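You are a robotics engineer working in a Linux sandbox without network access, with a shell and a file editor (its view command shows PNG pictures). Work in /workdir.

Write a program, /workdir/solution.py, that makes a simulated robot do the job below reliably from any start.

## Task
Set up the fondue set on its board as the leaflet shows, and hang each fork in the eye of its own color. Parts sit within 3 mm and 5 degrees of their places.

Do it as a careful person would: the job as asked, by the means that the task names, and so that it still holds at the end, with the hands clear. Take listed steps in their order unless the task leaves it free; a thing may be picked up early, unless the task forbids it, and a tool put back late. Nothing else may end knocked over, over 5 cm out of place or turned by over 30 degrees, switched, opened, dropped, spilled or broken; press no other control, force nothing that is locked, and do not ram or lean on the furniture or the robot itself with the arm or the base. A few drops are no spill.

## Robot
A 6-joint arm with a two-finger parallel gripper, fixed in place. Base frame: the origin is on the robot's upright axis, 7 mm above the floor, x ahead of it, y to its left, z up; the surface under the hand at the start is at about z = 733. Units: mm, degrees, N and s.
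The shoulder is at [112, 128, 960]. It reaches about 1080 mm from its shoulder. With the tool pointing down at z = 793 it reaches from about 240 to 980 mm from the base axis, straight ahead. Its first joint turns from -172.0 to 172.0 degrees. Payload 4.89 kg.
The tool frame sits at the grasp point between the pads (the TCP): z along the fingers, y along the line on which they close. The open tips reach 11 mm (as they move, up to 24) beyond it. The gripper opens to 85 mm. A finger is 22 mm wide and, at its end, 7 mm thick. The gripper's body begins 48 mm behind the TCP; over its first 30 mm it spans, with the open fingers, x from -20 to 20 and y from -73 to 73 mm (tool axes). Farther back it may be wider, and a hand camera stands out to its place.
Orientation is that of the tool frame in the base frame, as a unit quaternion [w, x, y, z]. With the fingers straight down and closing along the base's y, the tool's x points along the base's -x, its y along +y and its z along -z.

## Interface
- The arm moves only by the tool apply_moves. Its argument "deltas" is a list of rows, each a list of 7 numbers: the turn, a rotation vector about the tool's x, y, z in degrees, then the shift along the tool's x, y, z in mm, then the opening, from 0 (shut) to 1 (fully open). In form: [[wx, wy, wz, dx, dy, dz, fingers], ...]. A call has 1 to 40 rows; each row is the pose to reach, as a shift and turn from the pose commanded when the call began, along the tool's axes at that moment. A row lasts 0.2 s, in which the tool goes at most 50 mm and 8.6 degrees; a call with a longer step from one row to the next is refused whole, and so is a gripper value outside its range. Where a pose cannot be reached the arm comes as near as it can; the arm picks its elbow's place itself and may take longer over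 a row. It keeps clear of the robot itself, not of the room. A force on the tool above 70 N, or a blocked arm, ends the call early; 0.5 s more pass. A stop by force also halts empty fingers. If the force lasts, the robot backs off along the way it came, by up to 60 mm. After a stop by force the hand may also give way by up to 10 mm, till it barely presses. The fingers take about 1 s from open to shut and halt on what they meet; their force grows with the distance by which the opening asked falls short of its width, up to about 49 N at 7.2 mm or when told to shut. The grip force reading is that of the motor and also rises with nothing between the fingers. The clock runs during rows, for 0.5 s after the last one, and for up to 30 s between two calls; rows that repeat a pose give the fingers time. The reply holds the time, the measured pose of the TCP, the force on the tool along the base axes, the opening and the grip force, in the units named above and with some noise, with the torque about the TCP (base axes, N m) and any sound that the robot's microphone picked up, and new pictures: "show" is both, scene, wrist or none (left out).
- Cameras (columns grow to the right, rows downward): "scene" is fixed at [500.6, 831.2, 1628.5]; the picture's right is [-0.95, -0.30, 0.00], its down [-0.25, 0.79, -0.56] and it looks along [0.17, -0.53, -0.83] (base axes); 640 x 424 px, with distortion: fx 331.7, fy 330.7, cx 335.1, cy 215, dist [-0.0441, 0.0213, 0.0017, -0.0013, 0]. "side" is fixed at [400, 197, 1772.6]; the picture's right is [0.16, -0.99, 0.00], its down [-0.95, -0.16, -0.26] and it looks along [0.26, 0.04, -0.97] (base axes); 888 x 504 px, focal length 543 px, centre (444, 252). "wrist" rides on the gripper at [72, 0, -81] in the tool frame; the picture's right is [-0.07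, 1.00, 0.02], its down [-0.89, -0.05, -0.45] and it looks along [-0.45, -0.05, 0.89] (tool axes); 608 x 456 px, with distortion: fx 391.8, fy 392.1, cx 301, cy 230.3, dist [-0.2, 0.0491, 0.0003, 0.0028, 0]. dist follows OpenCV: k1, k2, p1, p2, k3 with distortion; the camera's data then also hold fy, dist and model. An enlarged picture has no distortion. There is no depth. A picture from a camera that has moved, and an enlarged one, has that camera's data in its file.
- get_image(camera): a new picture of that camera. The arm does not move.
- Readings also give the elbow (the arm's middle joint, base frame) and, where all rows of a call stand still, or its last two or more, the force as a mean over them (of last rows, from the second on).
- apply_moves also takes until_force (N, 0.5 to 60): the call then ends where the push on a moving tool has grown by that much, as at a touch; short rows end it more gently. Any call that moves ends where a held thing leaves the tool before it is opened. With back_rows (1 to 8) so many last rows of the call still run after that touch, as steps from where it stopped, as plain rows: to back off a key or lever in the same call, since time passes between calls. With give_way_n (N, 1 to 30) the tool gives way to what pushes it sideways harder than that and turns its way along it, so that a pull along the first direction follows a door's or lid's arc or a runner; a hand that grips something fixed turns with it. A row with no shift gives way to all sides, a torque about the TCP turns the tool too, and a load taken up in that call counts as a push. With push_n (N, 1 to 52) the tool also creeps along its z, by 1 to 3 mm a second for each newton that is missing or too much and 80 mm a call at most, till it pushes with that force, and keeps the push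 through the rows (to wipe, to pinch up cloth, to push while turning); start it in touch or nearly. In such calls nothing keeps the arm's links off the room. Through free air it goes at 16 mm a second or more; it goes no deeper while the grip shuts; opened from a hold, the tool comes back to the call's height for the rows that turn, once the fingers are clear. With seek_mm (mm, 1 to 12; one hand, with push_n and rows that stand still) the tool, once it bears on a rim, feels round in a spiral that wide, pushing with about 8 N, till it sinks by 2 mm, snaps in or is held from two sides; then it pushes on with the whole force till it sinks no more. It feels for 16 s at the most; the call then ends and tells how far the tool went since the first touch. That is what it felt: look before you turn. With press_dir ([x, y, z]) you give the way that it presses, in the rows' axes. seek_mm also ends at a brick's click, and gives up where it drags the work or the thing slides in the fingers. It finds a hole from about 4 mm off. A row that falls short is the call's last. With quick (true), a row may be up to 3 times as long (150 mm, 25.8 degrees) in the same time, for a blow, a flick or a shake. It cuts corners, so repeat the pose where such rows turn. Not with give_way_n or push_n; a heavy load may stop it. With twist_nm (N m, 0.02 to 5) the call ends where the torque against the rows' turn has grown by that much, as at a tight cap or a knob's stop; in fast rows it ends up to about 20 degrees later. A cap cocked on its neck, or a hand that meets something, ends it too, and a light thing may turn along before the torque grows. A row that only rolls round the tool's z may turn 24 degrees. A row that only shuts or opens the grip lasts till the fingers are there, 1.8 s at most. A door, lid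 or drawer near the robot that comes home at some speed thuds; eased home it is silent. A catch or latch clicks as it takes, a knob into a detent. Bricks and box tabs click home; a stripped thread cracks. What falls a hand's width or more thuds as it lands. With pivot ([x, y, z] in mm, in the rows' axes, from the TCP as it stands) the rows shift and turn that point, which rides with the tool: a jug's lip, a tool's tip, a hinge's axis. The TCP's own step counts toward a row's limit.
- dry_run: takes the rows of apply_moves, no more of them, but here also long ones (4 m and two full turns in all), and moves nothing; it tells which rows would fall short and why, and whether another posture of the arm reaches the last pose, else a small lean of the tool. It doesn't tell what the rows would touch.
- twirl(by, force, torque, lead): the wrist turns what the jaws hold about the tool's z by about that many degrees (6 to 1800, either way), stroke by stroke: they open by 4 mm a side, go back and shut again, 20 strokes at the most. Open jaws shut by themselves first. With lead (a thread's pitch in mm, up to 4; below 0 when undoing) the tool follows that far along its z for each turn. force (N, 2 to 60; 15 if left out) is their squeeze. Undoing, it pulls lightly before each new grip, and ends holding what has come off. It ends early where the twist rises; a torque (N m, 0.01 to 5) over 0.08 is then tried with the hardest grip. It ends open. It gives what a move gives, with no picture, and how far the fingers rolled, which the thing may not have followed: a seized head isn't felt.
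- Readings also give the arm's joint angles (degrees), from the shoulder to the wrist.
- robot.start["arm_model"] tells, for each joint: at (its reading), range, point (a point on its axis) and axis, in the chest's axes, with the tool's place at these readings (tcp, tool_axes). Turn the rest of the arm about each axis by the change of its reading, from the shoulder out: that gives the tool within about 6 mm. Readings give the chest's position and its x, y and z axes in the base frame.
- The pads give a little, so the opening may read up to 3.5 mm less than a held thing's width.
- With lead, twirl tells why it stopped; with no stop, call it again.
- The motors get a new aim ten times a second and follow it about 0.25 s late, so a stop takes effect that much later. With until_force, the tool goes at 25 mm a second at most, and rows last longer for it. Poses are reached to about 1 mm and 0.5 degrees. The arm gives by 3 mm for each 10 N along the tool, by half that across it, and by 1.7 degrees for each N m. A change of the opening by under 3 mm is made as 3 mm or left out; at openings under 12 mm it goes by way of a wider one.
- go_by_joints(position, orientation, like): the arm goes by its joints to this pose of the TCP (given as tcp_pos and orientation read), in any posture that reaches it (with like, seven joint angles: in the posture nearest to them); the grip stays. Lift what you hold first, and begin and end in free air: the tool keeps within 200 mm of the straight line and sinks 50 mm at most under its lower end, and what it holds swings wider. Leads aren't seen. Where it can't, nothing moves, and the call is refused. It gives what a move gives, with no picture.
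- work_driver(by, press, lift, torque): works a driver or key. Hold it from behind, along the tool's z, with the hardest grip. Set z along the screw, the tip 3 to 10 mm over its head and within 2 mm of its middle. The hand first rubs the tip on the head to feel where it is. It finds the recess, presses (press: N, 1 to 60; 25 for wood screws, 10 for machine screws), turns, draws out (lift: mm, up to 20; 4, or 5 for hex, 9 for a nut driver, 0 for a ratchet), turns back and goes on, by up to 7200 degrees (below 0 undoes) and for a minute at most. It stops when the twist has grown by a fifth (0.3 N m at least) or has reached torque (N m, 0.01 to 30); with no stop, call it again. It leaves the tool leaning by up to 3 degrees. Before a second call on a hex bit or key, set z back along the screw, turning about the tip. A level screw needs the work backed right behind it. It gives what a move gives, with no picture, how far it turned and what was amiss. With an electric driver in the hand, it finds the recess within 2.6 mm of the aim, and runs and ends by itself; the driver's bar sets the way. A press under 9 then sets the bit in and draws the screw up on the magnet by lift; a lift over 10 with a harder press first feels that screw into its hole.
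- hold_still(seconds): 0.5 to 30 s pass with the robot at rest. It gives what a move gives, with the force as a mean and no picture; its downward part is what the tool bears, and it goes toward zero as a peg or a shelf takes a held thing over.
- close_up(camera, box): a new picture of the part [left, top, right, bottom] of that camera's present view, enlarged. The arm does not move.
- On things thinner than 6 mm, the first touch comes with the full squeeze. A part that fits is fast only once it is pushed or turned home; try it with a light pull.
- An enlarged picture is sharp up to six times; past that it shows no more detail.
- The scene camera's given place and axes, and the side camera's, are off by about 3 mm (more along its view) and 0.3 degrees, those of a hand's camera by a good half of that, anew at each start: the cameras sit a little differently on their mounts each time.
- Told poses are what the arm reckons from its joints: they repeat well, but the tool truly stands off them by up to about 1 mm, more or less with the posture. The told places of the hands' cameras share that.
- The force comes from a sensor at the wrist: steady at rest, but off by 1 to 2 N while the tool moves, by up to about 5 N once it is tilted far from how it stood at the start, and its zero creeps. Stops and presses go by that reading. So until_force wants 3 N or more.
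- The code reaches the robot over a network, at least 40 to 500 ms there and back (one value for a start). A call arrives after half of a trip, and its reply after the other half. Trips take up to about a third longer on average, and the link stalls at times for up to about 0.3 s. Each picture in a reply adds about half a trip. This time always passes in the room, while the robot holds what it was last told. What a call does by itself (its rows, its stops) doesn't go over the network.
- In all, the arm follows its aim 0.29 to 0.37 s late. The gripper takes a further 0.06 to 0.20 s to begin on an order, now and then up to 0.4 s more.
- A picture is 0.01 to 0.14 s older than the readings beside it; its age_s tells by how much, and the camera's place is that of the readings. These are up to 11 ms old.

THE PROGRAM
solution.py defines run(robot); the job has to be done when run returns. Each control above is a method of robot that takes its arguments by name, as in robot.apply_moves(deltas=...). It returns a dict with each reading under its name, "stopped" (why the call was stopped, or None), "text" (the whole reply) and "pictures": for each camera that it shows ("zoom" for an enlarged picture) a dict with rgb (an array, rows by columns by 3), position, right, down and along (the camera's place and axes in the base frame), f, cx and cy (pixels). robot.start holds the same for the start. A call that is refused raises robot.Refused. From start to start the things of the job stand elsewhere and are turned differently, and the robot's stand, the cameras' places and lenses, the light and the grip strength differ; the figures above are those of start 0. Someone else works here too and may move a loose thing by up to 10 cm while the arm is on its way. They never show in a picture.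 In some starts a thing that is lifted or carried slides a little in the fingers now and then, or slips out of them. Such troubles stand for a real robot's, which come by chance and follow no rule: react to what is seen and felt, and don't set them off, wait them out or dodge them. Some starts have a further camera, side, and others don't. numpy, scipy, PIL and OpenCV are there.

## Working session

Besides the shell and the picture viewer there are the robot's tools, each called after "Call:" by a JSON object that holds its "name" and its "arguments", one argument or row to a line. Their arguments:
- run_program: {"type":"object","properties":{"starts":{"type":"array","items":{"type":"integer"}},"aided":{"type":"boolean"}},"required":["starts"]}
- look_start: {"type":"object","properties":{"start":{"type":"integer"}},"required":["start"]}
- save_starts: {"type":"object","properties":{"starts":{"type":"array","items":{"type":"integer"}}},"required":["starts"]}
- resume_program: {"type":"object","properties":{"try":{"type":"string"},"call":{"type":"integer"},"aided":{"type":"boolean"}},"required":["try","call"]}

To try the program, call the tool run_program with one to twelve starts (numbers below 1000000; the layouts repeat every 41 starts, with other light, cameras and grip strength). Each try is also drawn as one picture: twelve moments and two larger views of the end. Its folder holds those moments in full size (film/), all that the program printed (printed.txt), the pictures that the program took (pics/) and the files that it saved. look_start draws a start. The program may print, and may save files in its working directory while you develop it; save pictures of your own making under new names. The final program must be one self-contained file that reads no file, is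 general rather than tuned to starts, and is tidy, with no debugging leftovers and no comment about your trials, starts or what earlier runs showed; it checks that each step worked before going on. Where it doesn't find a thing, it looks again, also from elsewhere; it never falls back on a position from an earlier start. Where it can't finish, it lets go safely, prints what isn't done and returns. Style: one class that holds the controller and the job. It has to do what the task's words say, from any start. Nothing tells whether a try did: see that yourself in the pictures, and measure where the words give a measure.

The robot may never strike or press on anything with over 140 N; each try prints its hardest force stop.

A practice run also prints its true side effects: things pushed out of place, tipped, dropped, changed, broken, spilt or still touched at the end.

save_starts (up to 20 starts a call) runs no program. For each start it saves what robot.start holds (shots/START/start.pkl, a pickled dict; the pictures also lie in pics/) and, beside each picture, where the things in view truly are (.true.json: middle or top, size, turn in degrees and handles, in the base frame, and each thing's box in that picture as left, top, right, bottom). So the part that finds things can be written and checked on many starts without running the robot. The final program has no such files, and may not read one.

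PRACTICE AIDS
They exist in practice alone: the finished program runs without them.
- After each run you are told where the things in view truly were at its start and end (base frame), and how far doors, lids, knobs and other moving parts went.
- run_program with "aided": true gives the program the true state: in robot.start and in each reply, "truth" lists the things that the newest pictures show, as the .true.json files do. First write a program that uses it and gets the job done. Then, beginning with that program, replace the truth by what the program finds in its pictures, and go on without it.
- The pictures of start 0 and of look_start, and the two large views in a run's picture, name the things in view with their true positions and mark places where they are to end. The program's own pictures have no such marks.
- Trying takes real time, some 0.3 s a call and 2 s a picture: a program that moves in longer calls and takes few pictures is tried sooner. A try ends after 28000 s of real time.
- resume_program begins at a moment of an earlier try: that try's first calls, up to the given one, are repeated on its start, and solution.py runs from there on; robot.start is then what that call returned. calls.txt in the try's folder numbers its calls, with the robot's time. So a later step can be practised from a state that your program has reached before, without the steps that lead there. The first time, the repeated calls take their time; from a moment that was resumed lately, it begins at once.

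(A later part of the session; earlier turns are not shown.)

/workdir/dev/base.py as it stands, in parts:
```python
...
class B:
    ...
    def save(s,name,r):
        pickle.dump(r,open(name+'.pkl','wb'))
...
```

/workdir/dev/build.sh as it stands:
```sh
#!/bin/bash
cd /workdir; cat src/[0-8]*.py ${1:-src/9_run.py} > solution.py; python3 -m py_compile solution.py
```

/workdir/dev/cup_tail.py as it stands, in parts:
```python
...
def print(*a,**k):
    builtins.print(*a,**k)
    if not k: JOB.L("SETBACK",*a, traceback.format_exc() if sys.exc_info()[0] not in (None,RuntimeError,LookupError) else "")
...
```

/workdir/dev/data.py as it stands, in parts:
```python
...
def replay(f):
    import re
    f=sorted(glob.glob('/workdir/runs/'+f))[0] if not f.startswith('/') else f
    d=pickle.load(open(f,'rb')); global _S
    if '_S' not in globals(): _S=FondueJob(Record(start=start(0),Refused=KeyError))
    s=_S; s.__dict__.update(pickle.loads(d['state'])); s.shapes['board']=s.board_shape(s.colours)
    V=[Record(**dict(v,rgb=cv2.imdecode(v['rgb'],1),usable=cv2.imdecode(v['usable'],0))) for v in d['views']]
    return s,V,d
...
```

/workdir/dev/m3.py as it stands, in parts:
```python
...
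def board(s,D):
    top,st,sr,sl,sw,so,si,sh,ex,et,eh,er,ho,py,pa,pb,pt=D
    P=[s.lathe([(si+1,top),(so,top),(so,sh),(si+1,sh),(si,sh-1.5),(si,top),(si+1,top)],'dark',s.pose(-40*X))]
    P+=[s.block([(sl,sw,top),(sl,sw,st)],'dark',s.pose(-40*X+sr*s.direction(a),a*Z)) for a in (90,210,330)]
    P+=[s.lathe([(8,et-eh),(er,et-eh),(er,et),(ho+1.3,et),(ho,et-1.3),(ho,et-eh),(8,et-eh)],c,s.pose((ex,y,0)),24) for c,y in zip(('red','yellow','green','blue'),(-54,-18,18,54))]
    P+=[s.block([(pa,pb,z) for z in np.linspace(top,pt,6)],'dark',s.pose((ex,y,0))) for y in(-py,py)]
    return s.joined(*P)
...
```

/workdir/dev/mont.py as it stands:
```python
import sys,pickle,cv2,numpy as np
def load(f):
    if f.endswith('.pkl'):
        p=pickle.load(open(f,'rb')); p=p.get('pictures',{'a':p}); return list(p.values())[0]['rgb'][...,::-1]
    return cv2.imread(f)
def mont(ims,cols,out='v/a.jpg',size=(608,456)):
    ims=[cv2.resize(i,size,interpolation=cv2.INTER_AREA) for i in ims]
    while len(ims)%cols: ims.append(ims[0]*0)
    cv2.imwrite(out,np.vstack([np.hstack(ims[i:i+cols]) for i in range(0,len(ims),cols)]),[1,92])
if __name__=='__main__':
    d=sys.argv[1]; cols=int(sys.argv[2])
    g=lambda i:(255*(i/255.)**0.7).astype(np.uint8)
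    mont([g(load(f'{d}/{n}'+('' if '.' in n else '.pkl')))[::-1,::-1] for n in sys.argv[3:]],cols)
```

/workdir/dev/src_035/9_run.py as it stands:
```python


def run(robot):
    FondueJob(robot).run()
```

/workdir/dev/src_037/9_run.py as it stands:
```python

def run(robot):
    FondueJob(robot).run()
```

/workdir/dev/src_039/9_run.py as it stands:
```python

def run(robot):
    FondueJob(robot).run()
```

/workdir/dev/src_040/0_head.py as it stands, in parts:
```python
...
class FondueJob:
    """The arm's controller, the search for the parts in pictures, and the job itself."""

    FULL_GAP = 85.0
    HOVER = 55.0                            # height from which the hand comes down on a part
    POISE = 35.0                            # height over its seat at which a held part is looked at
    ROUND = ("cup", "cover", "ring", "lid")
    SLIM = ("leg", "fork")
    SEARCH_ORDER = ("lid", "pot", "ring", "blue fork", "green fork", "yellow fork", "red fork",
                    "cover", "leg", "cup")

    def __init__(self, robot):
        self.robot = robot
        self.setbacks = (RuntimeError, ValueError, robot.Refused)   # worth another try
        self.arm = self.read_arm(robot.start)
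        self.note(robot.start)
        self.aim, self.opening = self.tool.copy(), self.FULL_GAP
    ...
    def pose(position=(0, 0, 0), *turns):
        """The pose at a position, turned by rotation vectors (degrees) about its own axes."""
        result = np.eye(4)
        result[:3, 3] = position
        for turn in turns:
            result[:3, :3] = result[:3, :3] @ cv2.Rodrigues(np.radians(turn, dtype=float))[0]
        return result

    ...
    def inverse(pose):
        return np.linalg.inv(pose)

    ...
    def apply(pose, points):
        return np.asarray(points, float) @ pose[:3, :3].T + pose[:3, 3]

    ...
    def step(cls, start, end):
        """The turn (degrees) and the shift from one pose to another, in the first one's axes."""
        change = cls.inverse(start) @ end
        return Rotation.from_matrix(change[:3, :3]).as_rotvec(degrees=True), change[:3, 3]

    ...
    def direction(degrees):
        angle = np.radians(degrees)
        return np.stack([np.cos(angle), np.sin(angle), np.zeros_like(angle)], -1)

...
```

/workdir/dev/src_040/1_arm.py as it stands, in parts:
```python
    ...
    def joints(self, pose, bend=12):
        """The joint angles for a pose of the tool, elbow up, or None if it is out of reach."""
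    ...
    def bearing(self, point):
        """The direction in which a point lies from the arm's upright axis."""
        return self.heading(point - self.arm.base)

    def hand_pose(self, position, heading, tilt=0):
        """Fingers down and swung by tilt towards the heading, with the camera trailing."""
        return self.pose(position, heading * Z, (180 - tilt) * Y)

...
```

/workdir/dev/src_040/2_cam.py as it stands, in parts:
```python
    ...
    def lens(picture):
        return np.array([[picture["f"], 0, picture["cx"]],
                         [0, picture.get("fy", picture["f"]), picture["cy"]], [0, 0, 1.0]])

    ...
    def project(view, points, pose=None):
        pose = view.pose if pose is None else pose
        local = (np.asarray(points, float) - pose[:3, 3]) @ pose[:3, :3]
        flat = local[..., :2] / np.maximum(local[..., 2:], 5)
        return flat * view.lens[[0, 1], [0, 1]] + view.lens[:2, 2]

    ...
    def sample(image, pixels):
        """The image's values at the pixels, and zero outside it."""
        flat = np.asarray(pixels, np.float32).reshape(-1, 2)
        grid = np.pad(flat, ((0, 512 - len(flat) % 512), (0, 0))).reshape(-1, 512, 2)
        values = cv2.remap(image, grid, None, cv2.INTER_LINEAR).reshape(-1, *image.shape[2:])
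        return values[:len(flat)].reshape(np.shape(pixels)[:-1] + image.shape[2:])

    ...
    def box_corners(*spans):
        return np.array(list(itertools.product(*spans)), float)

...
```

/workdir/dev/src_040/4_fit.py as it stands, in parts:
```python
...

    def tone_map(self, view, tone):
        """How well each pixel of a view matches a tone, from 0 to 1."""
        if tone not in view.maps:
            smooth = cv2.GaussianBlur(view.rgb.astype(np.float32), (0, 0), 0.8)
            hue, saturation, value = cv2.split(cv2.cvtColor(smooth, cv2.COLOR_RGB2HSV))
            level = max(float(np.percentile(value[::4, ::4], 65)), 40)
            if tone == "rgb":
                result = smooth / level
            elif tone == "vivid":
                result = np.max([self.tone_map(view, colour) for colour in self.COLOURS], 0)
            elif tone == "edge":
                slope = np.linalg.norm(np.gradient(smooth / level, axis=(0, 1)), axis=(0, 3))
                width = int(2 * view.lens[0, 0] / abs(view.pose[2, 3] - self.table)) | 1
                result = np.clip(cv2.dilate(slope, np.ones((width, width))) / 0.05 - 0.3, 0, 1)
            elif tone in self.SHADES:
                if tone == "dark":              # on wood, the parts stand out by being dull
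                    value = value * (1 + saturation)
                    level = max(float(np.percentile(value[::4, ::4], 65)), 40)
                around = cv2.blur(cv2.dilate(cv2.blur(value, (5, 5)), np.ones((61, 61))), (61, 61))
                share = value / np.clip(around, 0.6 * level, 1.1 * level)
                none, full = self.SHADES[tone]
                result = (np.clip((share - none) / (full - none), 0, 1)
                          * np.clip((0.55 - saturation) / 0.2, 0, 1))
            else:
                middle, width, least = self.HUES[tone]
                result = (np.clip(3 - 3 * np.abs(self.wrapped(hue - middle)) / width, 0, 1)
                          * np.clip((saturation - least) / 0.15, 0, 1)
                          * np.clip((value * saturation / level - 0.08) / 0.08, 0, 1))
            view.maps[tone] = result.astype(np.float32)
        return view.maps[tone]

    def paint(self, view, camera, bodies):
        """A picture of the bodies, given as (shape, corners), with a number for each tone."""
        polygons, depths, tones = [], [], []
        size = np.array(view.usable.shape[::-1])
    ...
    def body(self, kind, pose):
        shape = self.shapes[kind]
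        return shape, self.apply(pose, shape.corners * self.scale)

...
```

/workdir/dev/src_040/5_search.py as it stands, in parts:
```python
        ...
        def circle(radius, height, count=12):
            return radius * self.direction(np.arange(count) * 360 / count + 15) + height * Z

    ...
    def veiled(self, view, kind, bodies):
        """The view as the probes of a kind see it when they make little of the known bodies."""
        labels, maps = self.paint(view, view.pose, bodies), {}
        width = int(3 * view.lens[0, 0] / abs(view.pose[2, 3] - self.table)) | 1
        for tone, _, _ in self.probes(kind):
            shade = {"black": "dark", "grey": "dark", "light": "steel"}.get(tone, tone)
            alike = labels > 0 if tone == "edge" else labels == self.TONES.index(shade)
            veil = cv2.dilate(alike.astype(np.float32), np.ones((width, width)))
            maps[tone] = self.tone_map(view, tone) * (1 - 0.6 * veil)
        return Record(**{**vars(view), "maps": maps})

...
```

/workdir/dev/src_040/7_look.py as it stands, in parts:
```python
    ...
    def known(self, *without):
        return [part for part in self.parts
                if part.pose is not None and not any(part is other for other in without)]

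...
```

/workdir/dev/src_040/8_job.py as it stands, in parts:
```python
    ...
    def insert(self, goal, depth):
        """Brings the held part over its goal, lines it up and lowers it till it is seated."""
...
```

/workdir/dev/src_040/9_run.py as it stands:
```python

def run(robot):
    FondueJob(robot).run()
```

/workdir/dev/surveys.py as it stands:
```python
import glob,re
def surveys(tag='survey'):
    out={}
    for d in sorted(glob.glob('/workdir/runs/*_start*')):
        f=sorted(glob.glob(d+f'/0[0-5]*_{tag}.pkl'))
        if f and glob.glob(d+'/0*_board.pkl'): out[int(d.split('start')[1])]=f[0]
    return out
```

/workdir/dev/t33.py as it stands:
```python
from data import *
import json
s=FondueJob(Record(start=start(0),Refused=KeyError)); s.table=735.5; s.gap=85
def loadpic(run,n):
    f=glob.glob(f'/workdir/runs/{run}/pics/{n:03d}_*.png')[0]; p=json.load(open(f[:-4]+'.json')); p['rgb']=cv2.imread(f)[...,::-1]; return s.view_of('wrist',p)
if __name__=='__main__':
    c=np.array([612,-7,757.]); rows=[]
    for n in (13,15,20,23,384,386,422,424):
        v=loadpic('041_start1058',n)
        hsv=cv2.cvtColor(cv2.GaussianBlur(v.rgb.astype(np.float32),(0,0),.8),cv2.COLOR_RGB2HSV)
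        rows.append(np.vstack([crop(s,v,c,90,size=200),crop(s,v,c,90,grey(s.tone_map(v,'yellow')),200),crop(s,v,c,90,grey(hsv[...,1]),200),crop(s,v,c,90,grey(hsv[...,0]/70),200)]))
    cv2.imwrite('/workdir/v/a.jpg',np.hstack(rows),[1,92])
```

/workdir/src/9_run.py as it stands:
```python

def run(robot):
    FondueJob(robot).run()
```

View /workdir/v/a.jpg

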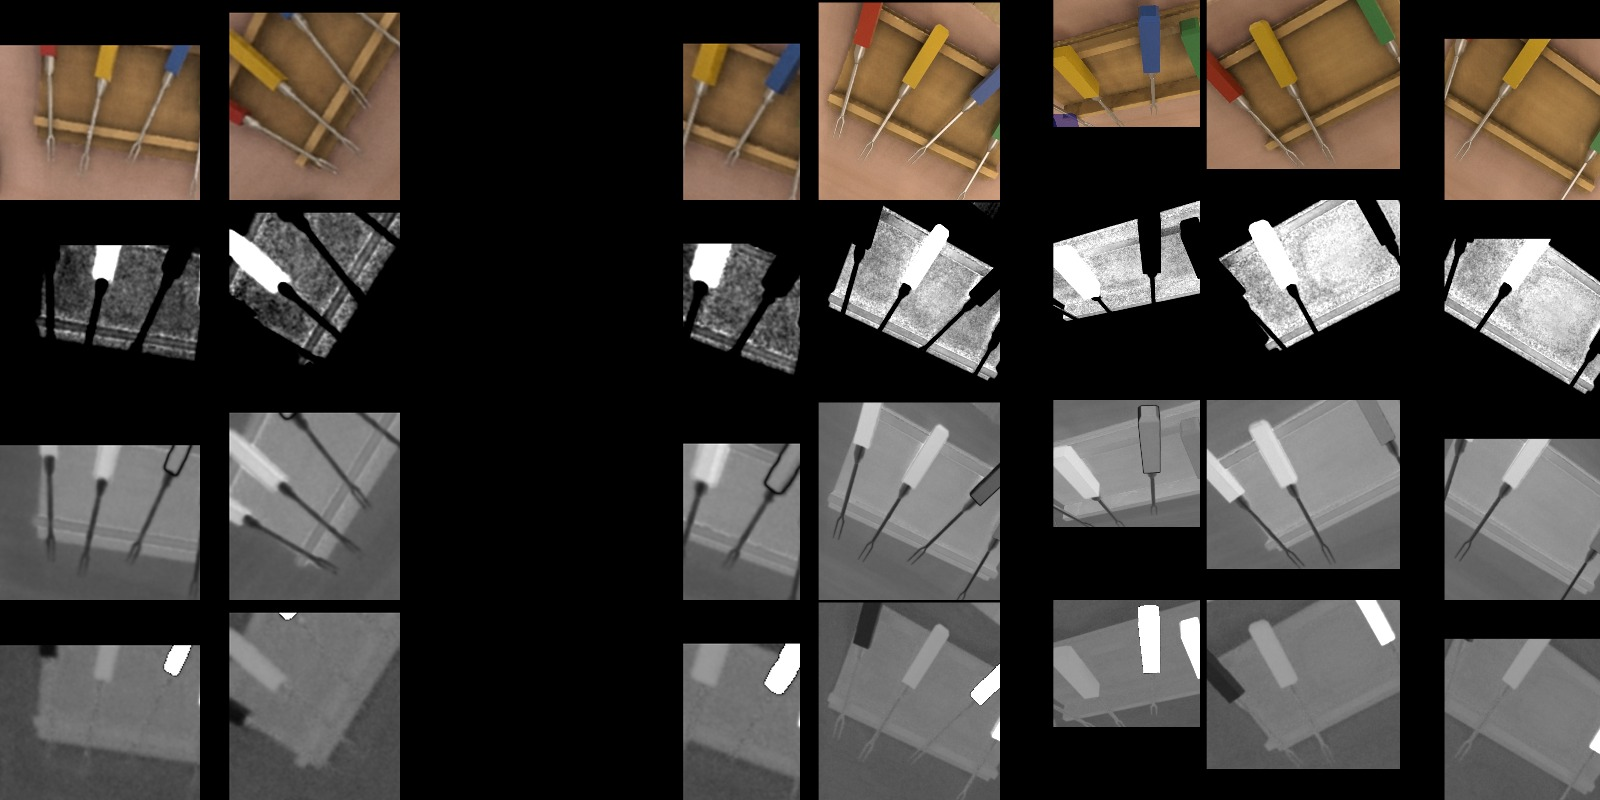

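```bash
cd /workdir && cat dev/t32.py && cat > dev/t34.py <<'E'
from data import *
from surveys import surveys
import os
def hsv(v): return cv2.cvtColor(cv2.GaussianBlur(v.rgb.astype(np.float32),(0,0),.8),cv2.COLOR_RGB2HSV)
def samp(s,V,pts):
    out=[]
    for v in V:
        px=s.project(v,pts); u=s.sample(v.usable,px)>0; out+=list(s.sample(hsv(v),px.round())[u])
    return np.array(out).reshape(-1,3)
R=[]
for n,f in sorted(surveys().items()):
    D=os.path.dirname(f); g=sorted(glob.glob(D+'/*_find_yellow_fork.pkl'))
    s,V,d=replay(sorted(glob.glob(D+'/0*_board.pkl'))[0])
    if s.board is None: continue
    eye=s.EYES[list(s.colours).index('yellow')]
    E=samp(s,V[:3],s.apply(s.board,(eye+9.5*s.direction(np.arange(0,360,30)))*s.scale))
    s,V,d=replay(f); t=[t for t in d['truth'] if 'yellow' in t['name'] and 'fork' in t['name']]
    e=sorted(glob.glob(D+'/0*_explore.pkl'))
    if not e or not t: continue
    s,_,_=replay(e[0]); P=[p for p in s.parts if p.kind=='yellow fork'][0].pose
    if P is None or np.linalg.norm(s.apply(P,-18*Z)-t[0]['centre'])>8: print(n,'no pose'); continue
    fk=s.apply(P,s.box_corners((-2,0,2),(0,),range(8,50,5))); rs=s.apply(P,s.box_corners((-14,14),(0,),range(-40,10,5)))
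    row=[n,*np.median(E,0)[:2]]
    for W in (V,replay(g[0])[1][:2] if g else V):
        F=samp(s,W,fk); Q=samp(s,W,rs)
        row+=[np.median(F[:,0]),*np.percentile(F[:,1],(10,50)),np.median(Q[:,0]),np.percentile(Q[:,1],80)]
    R.append(row)
R=np.array(R); np.save('/tmp/ysat.npy',R)
for r in R[np.argsort(R[:,2])]: print('%5d eye %.0f %.2f | fork %.0f %.2f %.2f rest %.0f %.2f | fork %.0f %.2f %.2f rest %.0f %.2f'%tuple(r))
E
cd dev && export OMP_NUM_THREADS=1 OPENBLAS_NUM_THREADS=1 && python3 t34.py
```

```text
from data import *
from surveys import surveys
import collections
R=collections.defaultdict(list)
def hs(s,V,P):
    c=np.concatenate([s.sample(v.rgb.astype(np.float32),px)[s.sample(v.usable,px)>0] for v in V for px in [s.project(v,P)]])
    if not len(c): return None
    return cv2.cvtColor(np.median(c,0)[None,None].astype(np.float32),cv2.COLOR_RGB2HSV)[0,0,:2]
for n,f in surveys('explore').items():
    s,V,d=replay(f); V=[v for v in V if v.camera=='wrist']
    for p in s.known():
        if 'fork' in p.kind:
            R[p.kind].append((n,hs(s,V,s.apply(p.pose,np.outer((12,20,28,36,44),Z)))))
            if 'yellow' in p.kind: R['rest'].append((n,hs(s,V,s.apply(p.pose,s.box_corners((-15,15),(0,),(-20,0,20))))))
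        if p.kind=='lid': R['lid'].append((n,hs(s,V,s.apply(p.pose,40*s.direction(np.arange(0,360,30))+13*Z))))
    R['table'].append((n,hs(s,V,s.apply(s.board,170*s.direction(np.arange(0,360,10))))))
    R['board'].append((n,hs(s,V,s.apply(s.board,s.box_corners((10,-105,50),(0,-70,70),(16,))))))
for k,v in R.items():
    a=np.array([x for n,x in v if x is not None]); a[:,0]=(a[:,0]+60)%360-60
    print(k,len(a),'hue',np.sort(a[:,0])[[0,1,2,-3,-2,-1]].round(),'m %.0f sd %.1f'%(a[:,0].mean(),a[:,0].std()),'sat',np.sort(a[:,1])[[0,1,2,-3,-2,-1]],'m %.2f sd %.2f'%(a[:,1].mean(),a[:,1].std()))
print([(n,*map(float,x.round(2).astype(float).round(2))) for n,x in R['table'] if 55<x[0]<300])
   15 eye 46 0.63 | fork 44 0.66 0.66 rest 31 0.35 | fork 45 0.59 0.63 rest 32 0.32
 1042 eye 45 0.65 | fork 51 0.78 0.82 rest 37 0.49 | fork 47 0.69 0.72 rest 29 0.39
   10 eye 46 0.65 | fork 49 0.72 0.76 rest 56 0.41 | fork 43 0.69 0.71 rest 31 0.35
    4 eye 38 0.66 | fork 40 0.69 0.75 rest 31 0.45 | fork 40 0.60 0.70 rest 28 0.49
   27 eye 42 0.66 | fork 40 0.73 0.75 rest 29 0.50 | fork 41 0.65 0.68 rest 32 0.46
 1051 eye 41 0.67 | fork 48 0.71 0.73 rest 42 0.38 | fork 41 0.76 0.81 rest 32 0.50
 1034 eye 44 0.67 | fork 55 0.64 0.74 rest 44 0.30 | fork 48 0.65 0.71 rest 33 0.37
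   34 eye 43 0.67 | fork 45 0.77 0.78 rest 35 0.41 | fork 47 0.77 0.78 rest 34 0.37
 1050 eye 46 0.67 | fork 49 0.61 0.68 rest 43 0.36 | fork 49 0.62 0.66 rest 41 0.37
    1 eye 44 0.68 | fork 49 0.81 0.83 rest 44 0.38 | fork 45 0.65 0.71 rest 38 0.38
    0 eye 46 0.68 | fork 47 0.74 0.82 rest 32 0.41 | fork 52 0.80 0.83 rest 44 0.41
 1036 eye 47 0.69 | fork 38 0.81 0.86 rest 27 0.49 | fork 43 0.73 0.76 rest 33 0.42
    9 eye 38 0.69 | fork 46 0.70 0.71 rest 40 0.37 | fork 39 0.81 0.85 rest 24 0.46
   26 eye 41 0.69 | fork 44 0.74 0.77 rest 35 0.47 | fork 38 0.74 0.77 rest 30 0.50
   29 eye 39 0.69 | fork 49 0.69 0.70 rest 37 0.37 | fork 40 0.69 0.73 rest 26 0.46
   37 eye 43 0.69 | fork 44 0.68 0.70 rest 27 0.37 | fork 46 0.65 0.71 rest 29 0.40
   30 eye 50 0.70 | fork 46 0.82 0.87 rest 33 0.50 | fork 52 0.74 0.82 rest 40 0.42
    8 eye 51 0.70 | fork 43 0.76 0.78 rest 29 0.39 | fork 48 0.70 0.73 rest 38 0.34
   21 eye 42 0.70 | fork 39 0.65 0.71 rest 25 0.35 | fork 42 0.65 0.70 rest 32 0.38
   23 eye 49 0.70 | fork 39 0.71 0.73 rest 26 0.42 | fork 45 0.72 0.77 rest 38 0.46
 1048 eye 42 0.71 | fork 48 0.66 0.69 rest 33 0.34 | fork 43 0.65 0.72 rest 27 0.43
    3 eye 43 0.71 | fork 42 0.63 0.70 rest 32 0.40 | fork 39 0.61 0.67 rest 32 0.46
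 1045 eye 48 0.71 | fork 48 0.68 0.69 rest 35 0.40 | fork 52 0.72 0.75 rest 42 0.43
   33 eye 38 0.71 | fork 48 0.83 0.86 rest 38 0.47 | fork 41 0.65 0.71 rest 27 0.40
   11 eye 36 0.72 | fork 44 0.75 0.77 rest 34 0.46 | fork 37 0.78 0.84 rest 24 0.48
   17 eye 35 0.72 | fork 42 0.62 0.68 rest 36 0.42 | fork 34 0.64 0.69 rest 26 0.48
   31 eye 38 0.72 | fork 48 0.66 0.74 rest 48 0.43 | fork 38 0.70 0.74 rest 29 0.45
   18 eye 49 0.73 | fork 45 0.66 0.69 rest 32 0.43 | fork 49 0.65 0.67 rest 36 0.41
 1038 eye 39 0.73 | fork 46 0.77 0.79 rest 36 0.50 | fork 39 0.74 0.78 rest 25 0.51
   25 eye 48 0.74 | fork 48 0.51 0.61 rest 30 0.25 | fork 51 0.65 0.72 rest 40 0.36
    7 eye 40 0.74 | fork 51 0.68 0.74 rest 45 0.38 | fork 40 0.81 0.83 rest 28 0.45
 1037 eye 43 0.74 | fork 41 0.69 0.71 rest 33 0.47 | fork 38 0.60 0.63 rest 27 0.40
 1043 eye 45 0.74 | fork 45 0.72 0.74 rest 33 0.48 | fork 46 0.69 0.70 rest 37 0.47
   19 eye 44 0.74 | fork 45 0.68 0.71 rest 31 0.40 | fork 41 0.63 0.64 rest 27 0.38
   13 eye 39 0.74 | fork 37 0.79 0.81 rest 29 0.54 | fork 37 0.79 0.81 rest 29 0.54
   20 eye 44 0.74 | fork 40 0.62 0.63 rest 24 0.35 | fork 45 0.66 0.69 rest 30 0.37
   38 eye 43 0.75 | fork 45 0.82 0.83 rest 38 0.52 | fork 40 0.64 0.69 rest 29 0.43
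    6 eye 42 0.75 | fork 48 0.72 0.78 rest 43 0.48 | fork 42 0.68 0.71 rest 33 0.44
 1049 eye 49 0.75 | fork 48 0.66 0.70 rest 38 0.42 | fork 48 0.73 0.74 rest 38 0.48
 1052 eye 40 0.76 | fork 44 0.70 0.71 rest 40 0.43 | fork 38 0.74 0.77 rest 31 0.53
   28 eye 43 0.76 | fork 47 0.66 0.73 rest 38 0.45 | fork 43 0.76 0.83 rest 36 0.47
   14 eye 44 0.76 | fork 44 0.70 0.77 rest 31 0.44 | fork 44 0.79 0.82 rest 31 0.48
 1044 eye 41 0.77 | fork 41 0.63 0.69 rest 28 0.46 | fork 44 0.64 0.65 rest 35 0.46
    5 eye 45 0.77 | fork 51 0.80 0.86 rest 37 0.41 | fork 46 0.85 0.86 rest 28 0.46
 1047 eye 46 0.78 | fork 42 0.81 0.82 rest 33 0.48 | fork 42 0.78 0.81 rest 33 0.46
 1046 eye 40 0.78 | fork 36 0.76 0.79 rest 23 0.46 | fork 40 0.81 0.84 rest 32 0.52
 1035 eye 45 0.78 | fork 40 0.81 0.84 rest 30 0.55 | fork 41 0.77 0.78 rest 29 0.43
   16 eye 44 0.78 | fork 45 0.76 0.80 rest 32 0.41 | fork 39 0.33 0.44 rest 35 0.43
    2 eye 42 0.78 | fork 45 0.69 0.72 rest 31 0.40 | fork 43 0.72 0.74 rest 30 0.45
   12 eye 49 0.78 | fork 43 0.63 0.65 rest 34 0.47 | fork 48 0.70 0.72 rest 39 0.52
   32 eye 40 0.79 | fork 41 0.70 0.73 rest 26 0.40 | fork 45 0.76 0.79 rest 32 0.44
 1026 eye 39 0.80 | fork 34 0.68 0.78 rest 21 0.52 | fork 40 0.76 0.77 rest 30 0.50
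   24 eye 43 0.80 | fork 43 0.73 0.78 rest 31 0.48 | fork 44 0.73 0.73 rest 33 0.47
   36 eye 43 0.80 | fork 46 0.68 0.69 rest 37 0.37 | fork 41 0.77 0.80 rest 31 0.48
 1040 eye 46 0.81 | fork 46 0.70 0.75 rest 33 0.41 | fork 46 0.72 0.77 rest 31 0.43
 1041 eye 42 0.81 | fork 49 0.75 0.82 rest 38 0.51 | fork 44 0.85 0.89 rest 32 0.58
   35 eye 38 0.81 | fork 44 0.75 0.84 rest 32 0.48 | fork 39 0.82 0.87 rest 25 0.53
   22 eye 41 0.83 | fork 37 0.81 0.83 rest 25 0.52 | fork 41 0.81 0.85 rest 33 0.51
 1039 eye 46 0.84 | fork 44 0.85 0.90 rest 29 0.53 | fork 48 0.80 0.83 rest 34 0.52
   39 eye 46 0.85 | fork 47 0.72 0.74 rest 35 0.36 | fork 46 0.78 0.83 rest 34 0.47
```

```bash
cd /workdir && python3 - <<'E'
import sys; sys.path.insert(0,'dev'); from ed import *
sub('4','''            level = max(float(np.percentile(value[::4, ::4], 65)), 40)
            if tone == "rgb":''','''            level = max(float(np.percentile(value[::4, ::4], 65)), 40)
            if tone == "rgb":''')
sub('4','''                width = int(2 * view.lens[0, 0] / abs(view.pose[2, 3] - self.table)) | 1
                result = np.clip(cv2.dilate(slope, np.ones((width, width))) / 0.05 - 0.3, 0, 1)
''','''                result = np.clip(self.widened(view, slope, 2) / 0.05 - 0.3, 0, 1)
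''')
sub('4','''                          * np.clip((saturation - least) / 0.15, 0, 1)
                          * np.clip((value * saturation / level - 0.08) / 0.08, 0, 1))
''','''                          * np.clip((value * saturation / level - 0.08) / 0.08, 0, 1))
                if tone == "yellow":            # in warm light, wood is yellow too, but paler
                    deep = saturation * (result > 0.9) * (value > 0.6 * level)
                    deepest = self.widened(view, -self.widened(view, -deep, 4), 50)
                    least = np.maximum(least, deepest - 0.22)
                result *= np.clip((saturation - least) / 0.15, 0, 1)
''')
sub('4','''    def tone_map(self, view, tone):''','''    def widened(self, view, image, width):
        """For each pixel, the greatest value in a square around it, so wide on the table (mm)."""
        size = int(width * view.lens[0, 0] / abs(view.pose[2, 3] - self.table)) | 1
        return ndimage.maximum_filter(image, size)

    def tone_map(self, view, tone):''')
sub('5','''        width = int(3 * view.lens[0, 0] / abs(view.pose[2, 3] - self.table)) | 1
''','')
sub('5','''            veil = cv2.dilate(alike.astype(np.float32), np.ones((width, width)))
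''','''            veil = self.widened(view, alike.astype(np.float32), 3)
''')
E
dev/build.sh dev/off_tail.py; cat dev/off_tail.py; cd dev; export OMP_NUM_THREADS=1 OPENBLAS_NUM_THREADS=1; python3 t33.py; cd ..; dev/build.sh
```

```text
(no output)
```

View /workdir/v/a.jpg

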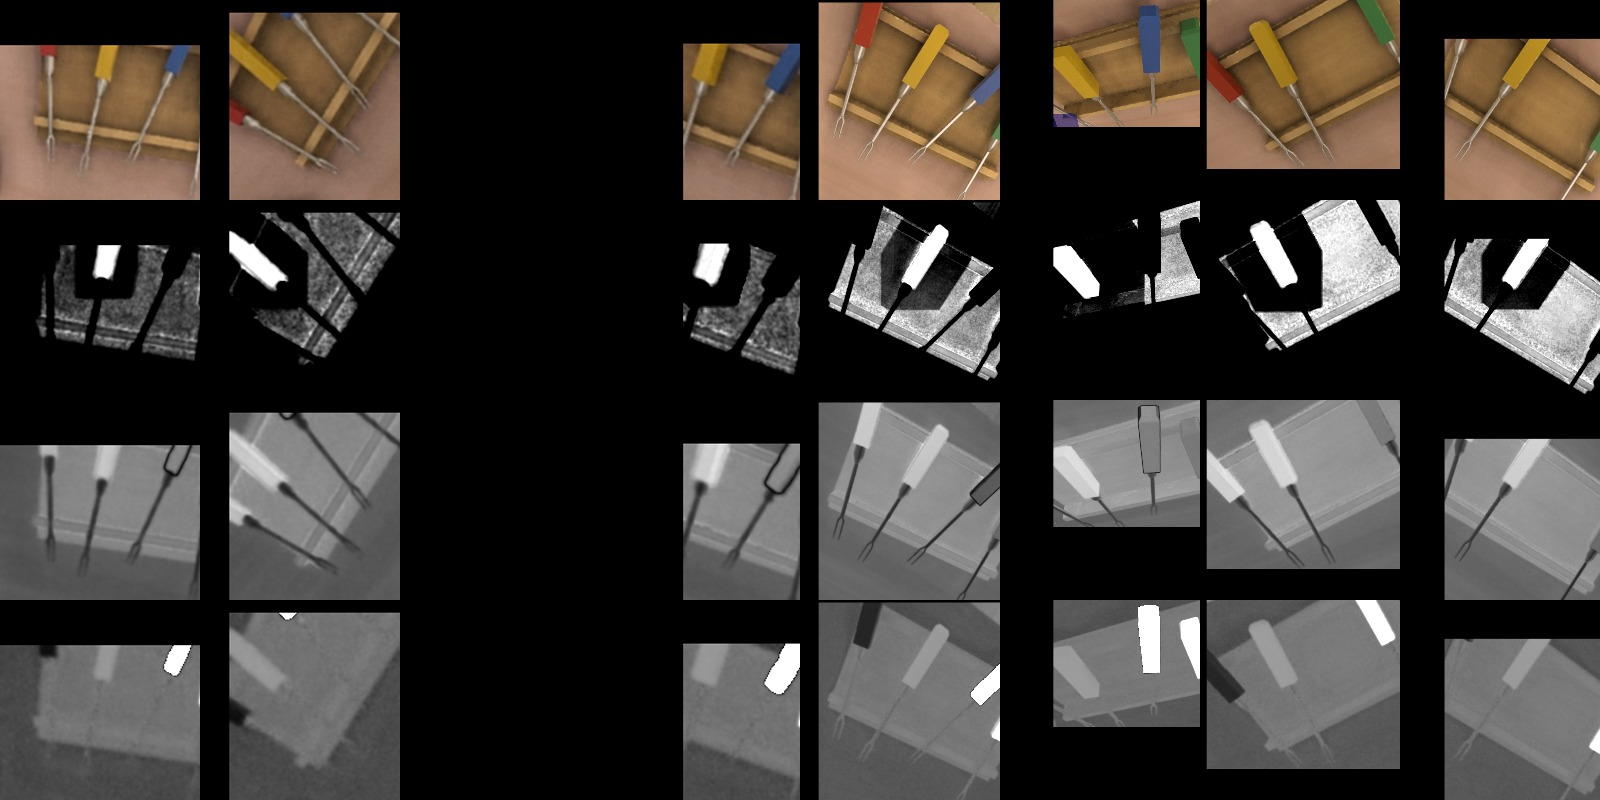

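```bash
cd /workdir && cat > dev/t35.py <<'E'
from data import *
from surveys import surveys
pts=[]
for n,f in sorted(surveys().items()):
    s,V,d=replay(f); c=s.board[:3,3]; fr=s.inverse(s.pose(c,s.bearing(c)*Z)); out=[]
    e=sorted(glob.glob(f.rsplit('/',1)[0]+'/0*_explore.pkl'))
    if not e: continue
    s,_,_=replay(e[0])
    for p in s.known():
        P=s.body(p.kind,p.pose)[1]
        if 'fork' in p.kind: P=s.apply(p.pose,s.box_corners((-16,16),(0,),(0,66)))
        k=sum(s.sample(v.usable,s.project(v,P)).mean()>.97 for v in V)
        pts.append((n,p.kind,*s.apply(fr,P.mean(0))[:2],k,*(P.mean(0)-s.arm.base)[:2]))
        if k<2: out.append('%s %d %s'%(p.kind,k,s.apply(fr,P.mean(0))[:2].round()))
    if out: print(n,n%41,len(V),'board r %.0f b %.0f'%(np.hypot(*(c-s.arm.base)[:2]),s.bearing(c)),out)
pickle.dump(pts,open('/tmp/cov.pkl','wb'))
o=np.full((800,1400,3),255,np.uint8)
s,V,d=replay(surveys()[33]); c=s.board[:3,3]; fr=s.pose(c,s.bearing(c)*Z)
yy,xx=np.mgrid[:800,:1400]; G=s.apply(fr,np.stack([400-yy,700-xx,0*xx+20],-1))
cnt=sum(np.array([s.sample(v.usable,s.project(v,g)) for g in G]) for v in V); o[:]=np.clip(110+cnt*36,0,255)[...,None]
for n,k,x,y,q,_,_ in pts: cv2.circle(o,(int(700-y),int(400-x)),3,[(0,0,255),(0,160,255),(0,160,0)][min(q,2)],-1)
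cv2.imwrite('/workdir/v/a.jpg',o)
E
cd dev && export OMP_NUM_THREADS=1 OPENBLAS_NUM_THREADS=1 && python3 t35.py
```

```text
1 1 9 board r 828 b 20 ['leg 1 [ -94. -470.]', 'leg 1 [ -59. -484.]', 'red fork 0 [-333. -298.]']
2 2 9 board r 721 b 19 ['leg 1 [-128. -410.]']
4 4 9 board r 691 b 20 ['pot 1 [-48. 350.]']
6 6 9 board r 602 b 14 ['lid 1 [242. 153.]']
7 7 9 board r 838 b 3 ['pot 1 [-178.  300.]']
11 11 9 board r 720 b 13 ['pot 1 [-83. 356.]']
13 13 9 board r 846 b 24 ['pot 1 [152. 122.]']
20 20 9 board r 792 b 17 ['pot 1 [-72. 412.]', 'green fork 0 [-285. -191.]']
21 21 9 board r 747 b 14 ['pot 1 [-59. 374.]']
23 23 9 board r 851 b 22 ['blue fork 1 [-355. -214.]']
27 27 9 board r 847 b 22 ['pot 0 [165. 172.]']
28 28 9 board r 705 b 16 ['red fork 1 [-116.  319.]']
29 29 9 board r 694 b 18 ['pot 1 [189. 239.]']
33 33 9 board r 809 b 27 ['blue fork 0 [-345. -169.]', 'green fork 1 [-320. -149.]', 'yellow fork 0 [-362. -230.]']
34 34 9 board r 712 b 23 ['lid 1 [-57. 365.]']
1036 11 9 board r 720 b 14 ['leg 1 [-105. -445.]', 'pot 1 [-82. 356.]']
1038 13 9 board r 846 b 24 ['pot 1 [150. 124.]']
1043 18 9 board r 601 b -36 ['pot 1 [-127.  301.]']
1045 20 9 board r 792 b 17 ['pot 1 [-72. 412.]']
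1048 23 9 board r 851 b 22 ['blue fork 0 [-349. -218.]', 'red fork 1 [-326. -175.]']
1052 27 9 board r 847 b 22 ['pot 0 [165. 172.]', 'green fork 1 [-327. -315.]']
```

View /workdir/v/a.jpg

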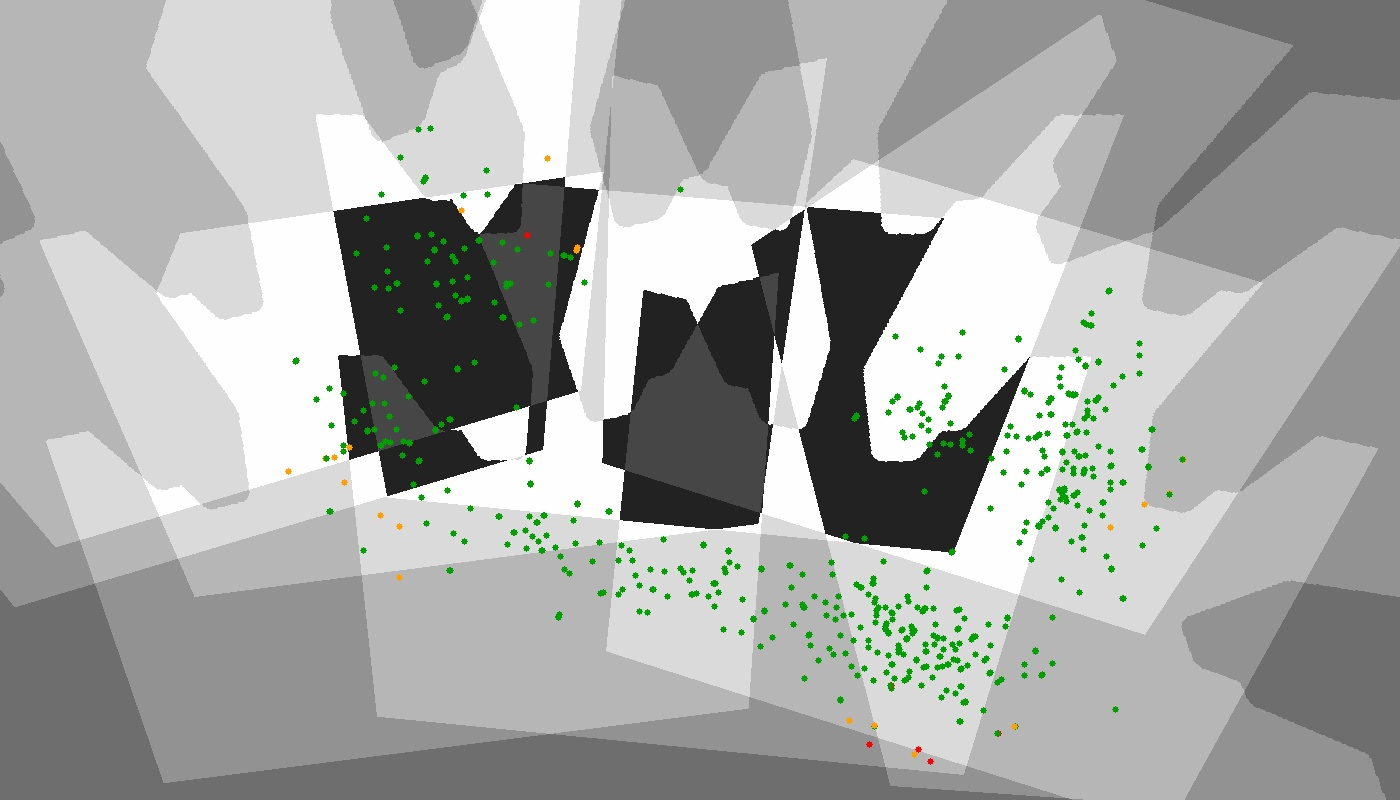

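```bash
cd /workdir && sed -n 1,215p src/6_plan.py; grep -l "fell short" runs/*/printed.txt | tr '\n' ' '; grep -h "fell short" runs/0[234]*/printed.txt | sort | uniq -c
```

```text
    # ------------------------------------------------------------------ room for the hand

    @staticmethod
    def thinned(points, spacing):
        """The highest of the points in each cell of a grid."""
        points = points[np.argsort(-points[:, 2])]
        cells = (points // spacing).astype(np.int64) @ (1, 1 << 14, 1 << 28)
        return points[np.unique(cells, return_index=True)[1]]

    @classmethod
    def surface(cls, shape, spacing=2):
        patches = []
        for a, b, c, d in shape.corners[shape.faces]:
            lengths = np.linalg.norm([[b - a, c - d], [d - a, c - b]], axis=2).max(1)
            across, along = (lengths / spacing + 2).astype(int)
            patches.extend(np.linspace(np.linspace(a, b, across), np.linspace(d, c, across), along))
        return cls.thinned(np.concatenate(patches), spacing)

    def all_surfaces(self):
        """Points on each kind of thing, and on what may lie under a fork on its rest."""
        def slab(x, y, width, depth, low, high):
            return self.block([(width / 2, depth / 2, z) for z in (low, high)], None,
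                              self.pose((x, y, 0)))

        roof = [[(x, y, z) for y, z in ((-6, 0), (140, 254), (205, 0))] for x in (-206, 206)]
        surfaces = {kind: self.surface(shape) for kind, shape in self.shapes.items()}
        surfaces["board"] = self.surface(self.joined(
            self.shapes["board"], slab(0, 0, 250, 180, 8, 16), slab(98, 0, 16, 154, 108, 115)))
        surfaces["rest"] = self.surface(self.joined(
            slab(0, 0, 80, 140, 0, 5), slab(0, -54, 80, 40, 0, 15), slab(0, 35, 80, 46, 0, 20)))
        surfaces["slot"] = self.surface(slab(0, 0, 60, 44, -5, 17))
        surfaces["leaflet"] = self.surface(
            self.loft([[(-206, 110, 80)] * 3, *roof, [(206, 110, 80)] * 3], None), 8)
        return surfaces

    def cloud(self, part, pose=None):
        """Points on a part, where it is or at another pose."""
        pose = part.pose if pose is None else pose
        return self.apply(pose, self.surfaces[part.kind] * self.scale)

    def bedding(self, part):
        """The piece of the rack or rest, if any, that a part lies in, as (kind, pose)."""
        if self.holder(part.kind, part.pose):
            return [("slot", part.pose)]
        if (part.kind.endswith("fork") and abs(part.pose[2, 2]) < 0.3 and not part.fallen
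                and part.pose[2, 3] > self.table + 11):
            return [("rest", self.pose((*part.pose[:2, 3], self.table),
                                       (self.heading(part.pose[:3, 2]) + 90) * Z))]
        return []

    def obstacles(self, near=None, without=None):
        """Points on all that stands on the table, closely spaced around one place."""
        things = [] if self.board is None else [("board", self.board)]
        things += [(part.kind, part.pose) for part in self.known(without)]
        things += [(kind, self.shifted(pose, -self.leeway * Z))
                   for kind, pose in sum(map(self.bedding, self.known()), self.emptied)]
        points = np.concatenate([self.scenery] + [self.apply(pose, self.surfaces[kind] * self.scale)
                                                  for kind, pose in things])
        close = points[:0] if near is None else points[np.linalg.norm(points - near, axis=1) < 85]
        return np.r_[self.thinned(points, 8), close]

    def on_table(self, points):
        """How far points lie within the borders of the table."""
        return np.min([offset - points @ normal for normal, offset in self.borders], 0)

    # For the nine blocks of the fingers, the camera, the hand's body and four points on the arm:
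    RADII = [0] * 9 + [0, 41, 62, 70, 70, 50]               # how far each is padded
    MARGINS = [1] * 4 + [2] * 5 + [5, 4, 6, 6, 6, 6]        # the least room that each needs

    def distances(self, frame, blocks, points):
        """How far each block, given by its corners in a frame, is from points, table and walls."""
        local = self.apply(self.inverse(frame), points).astype(np.float32)
        for block in blocks:
            corners = self.apply(frame, block)
            near = local[points[:, 2] > corners[:, 2].min() - (100 if len(block) < 3 else 25)]
            outside = near - np.clip(near, block.min(0), block.max(0))
            yield min(np.einsum("ij,ij->i", outside, outside).min(initial=1e6) ** 0.5,
                      corners[:, 2].min() - self.table,
                      *(offset + 2 * self.leeway - (corners @ normal).max()
                        for normal, offset in self.fences))

    def room(self, pose, gaps, points):
        """The free room around fingers, palm, camera, wrist and forearm, at one or more gaps."""
        x, y, z = self.mount[:3, 3]
        fingers = map(np.concatenate, zip(*map(self.finger_blocks, np.atleast_1d(gaps))))
        camera = self.box_corners((-57, x + 27), (y - 18, y + 18), (-128, max(z + 3, -80)))
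        corners = self.skeleton(self.joints(pose, bend=0))[1]
        knots = self.apply(self.inverse(pose), [*corners[3:], 0.3 * corners[2] + 0.7 * corners[3]])
        room = self.distances(pose, [*fingers, camera, np.outer((-200, -115), Z), *knots[:, None]],
                              points)
        return (distance - radius for distance, radius in zip(room, self.RADII))

    def ease(self, pose, gaps, points):
        """The least room around the hand and arm, counted in margins; zero if it is too little."""
        least = np.inf
        for distance, margin in zip(self.room(pose, gaps, points), self.MARGINS):
            least = min(least, distance / margin)
            if least < 0.8:
                return 0
        return least

    def climb(self, pose, level):
        """Poses that lead from a pose up to a level, drawn in where they are out of reach."""
        heights = np.linspace(0, level - pose[2, 3], int(abs(level - pose[2, 3]) / 22) + 2)
        poses = (self.drawn_in(self.shifted(pose, height * Z)) for height in heights[1:])
        return [pose for pose in poses if pose is not None]

    def open_above(self, pose, gaps, points):
        """Whether the hand can come down to a pose, and go up from it, without meeting anything."""
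        return all(self.ease(step, gaps, points) for step in self.climb(pose, pose[2, 3] + 170))

    def route(self, goal, level, inward):
        """Poses that lead across by the joints, on a level and in a curve, to above the goal."""
        def on_level(pose, inward=0):
            shift = (level - pose[2, 3]) * Z - inward * self.direction(self.bearing(pose[:3, 3]))
            pose = self.drawn_in(self.shifted(pose, shift))
            return None if pose is None else self.joints(pose, bend=0)

        first, last = on_level(self.aim), on_level(goal)
        if first is None or last is None:
            return None
        middle = on_level(self.skeleton((first + last) / 2)[0], inward)
        bulge = 0 if middle is None else 4 * middle - 2 * (first + last)
        for count in itertools.count(2, 3):
            poses = [self.skeleton(first + (last - first) * share + bulge * share * (1 - share))[0]
                     for share in np.linspace(0, 1, count)]
            steps = np.linalg.norm([self.step(a, b) for a, b in zip(poses, poses[1:])], axis=2)
            if np.all(steps < (7.5, 35 if self.held else 45)):
                reachable = all(self.joints(pose, bend=4) is not None for pose in poses)
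                return poses if reachable else None

    def travel(self, goal, gap=None):
        """Goes up, across and down to a pose, as low as there is room for the hand and its load.

        Empty fingers take on a new gap on their way across.
        """
        points, gap = self.obstacles(without=self.held), self.opening if gap is None else gap

        def room(pose):
            least = min(self.room(pose, (self.gap, max(gap, self.gap * bool(self.held))), points))
            if self.held:
                load = self.shapes[self.held.kind].corners * self.scale
                least = min(least, *self.distances(pose @ self.grip, [load], points))
            return least

        lowest, best = max(self.aim[2, 3], goal[2, 3]), (np.inf, 0, None)
        levels = np.arange(lowest, max(lowest + 1, self.table + 420), 25)
        for level, inward in itertools.product(levels, (0, 60, -60, 120)):
            cost = (level - lowest) / 15 + abs(inward) / 60
            poses = cost < best[0] and self.route(goal, level, inward)
            least = min(map(room, poses)) if poses else 0
            if least > 3:
                cost += max(22 - least, 0) ** 2 / 8
                if self.held:
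                    inside = self.on_table(np.array(poses)[:, :3, 3])
                    cost += np.maximum(min(*inside[[0, -1]], 120) - inside, 0).max() / 10
                best = min(best, (cost, level, poses), key=lambda way: way[0])
        _, level, poses = best
        if poses is None:
            raise RuntimeError("there is no free way for the arm")
        up = self.climb(self.aim, level)
        way = up + poses + self.climb(goal, level)[::-1] + [goal]
        gaps, self.opening = [self.opening] * len(up), gap
        stopped = self.follow(way, gaps)
        if stopped:
            if "blocked" in stopped:
                reached = np.argmin([np.linalg.norm((pose - self.tool)[:3, 3]) for pose in way])
                self.line(way[max(reached - 1, 0)]) or self.follow(way[:reached][::-1])
                self.fences = [(normal, offset - 15) for normal, offset in self.fences]
            raise RuntimeError(stopped)

    # ------------------------------------------------------------------ choosing a grip

    def lying_holds(self, part, rough):
        """Ways to hold a fork or leg that lies; rough ones only serve to lay it down elsewhere."""
        def hold(cost, z, half, width, depths, roll=0, turn=0):
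            frame = self.turn((up + roll) * Z) @ self.pose((half, 0, z), 90 * Y, turn * Z)
            span = self.direction(abs(roll)) @ (width, 2 * half, 0)
            return cost + abs(roll) / 2, frame, span, depths

        up = max(range(0, 360, 90), key=lambda a: part.pose[2, :3] @ self.direction(a))
        rolls = (0, -10, 10, -20, 20, -40, 40) if rough else (0,)
        if part.kind == "leg":
            half, width = (3, 24) if up % 180 else (12, 6)
            depths = (2 * half - 1.4, half + 0.5)
            holds = [hold(2 * rank, z, half, width, depths, roll) for roll in rolls[:3]
                     for rank, z in enumerate((60, 50, 68, 38, 25, 12))]
            spare = [hold(15, 40, half, 80, depths, turn=90)]
        else:
            holds = [hold(2 * rank, z, 6.5, 13, (15.5, 11.6, 9, 6.8), roll) for roll in rolls
                     for rank, z in enumerate((25, 32, 19, 40, 50, 9))]
            spare = [hold(20, z, 1.5, 3, (6.5, 4), roll) for roll in rolls for z in (-30, -55)]
        return [(cost, frame @ self.turn(a * Z), width, depths)
                for cost, frame, width, depths in holds + spare * rough for a in (0, 180)]

    def holds(self, part, goal):
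        """Ways to hold a part: (cost, frame on top of what is gripped, its width, depths of grip).

        The fingers close along the frame's y.
        """
        around, quarters = range(0, 360, 15), range(0, 360, 90)
        if part.kind in ("cup", "cover", "lid"):
            top, width, depths = {"cup": (28, 54, (13, 10, 7)), "cover": (17, 54, (8.5,)),
                                  "lid": (39, 25.8, (17, 13))}[part.kind]
            holds = [(0, self.pose(top * Z, a * Z), width, depths) for a in around]
        elif part.kind in ("ring", "pot"):
            top, radius, depths = {"ring": (16, 51.4, (12,)), "pot": (62, 58, (24,))}[part.kind]
            holds = [(0, self.pose(radius * self.direction(a) + top * Z, (a + side) * Z), 5, depths)
                     for a in around for side in (90, -90)]
        elif part.pose[2, 2] < 0.7:
            holds = self.lying_holds(part, bool(goal[2, 2] < 0.5))
        elif part.kind == "leg":
            holds = [(0, self.pose(80 * Z, a * Z), 24, (30, 22)) if a % 180 else
                     (30, self.pose(80 * Z, a * Z), 6, (30, 22)) for a in quarters]
        else:
runs/018_start3/printed.txt runs/041_start1058/printed.txt       1 Drawing back: the arm fell short
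```

```bash
cd /workdir && cat > dev/dry_tail.py <<'E'

def run(robot):
    s=FondueJob(robot)
    for b in (-50,-20,10,40,55,70):
        for r,h,t in ((330,330,0),(380,330,0),(300,380,-12),(360,380,-12),(420,380,-12)):
            spot=s.arm.base+r*s.direction(b); g=s.hand_pose((*spot[:2],s.table+h),b,t)
            mid=s.hand_pose((*(s.arm.base+520*s.direction(b))[:2],s.table+h),b,0)
            rows=[np.r_[(*s.step(s.aim,p),1)].tolist() for p in (mid,g)]
            print(b,r,h,t,s.joints(g,bend=8) is not None,robot.dry_run(deltas=rows)['text'][:130].replace('\n',' '))
E
dev/build.sh dev/dry_tail.py
```

```text
(no output)
```

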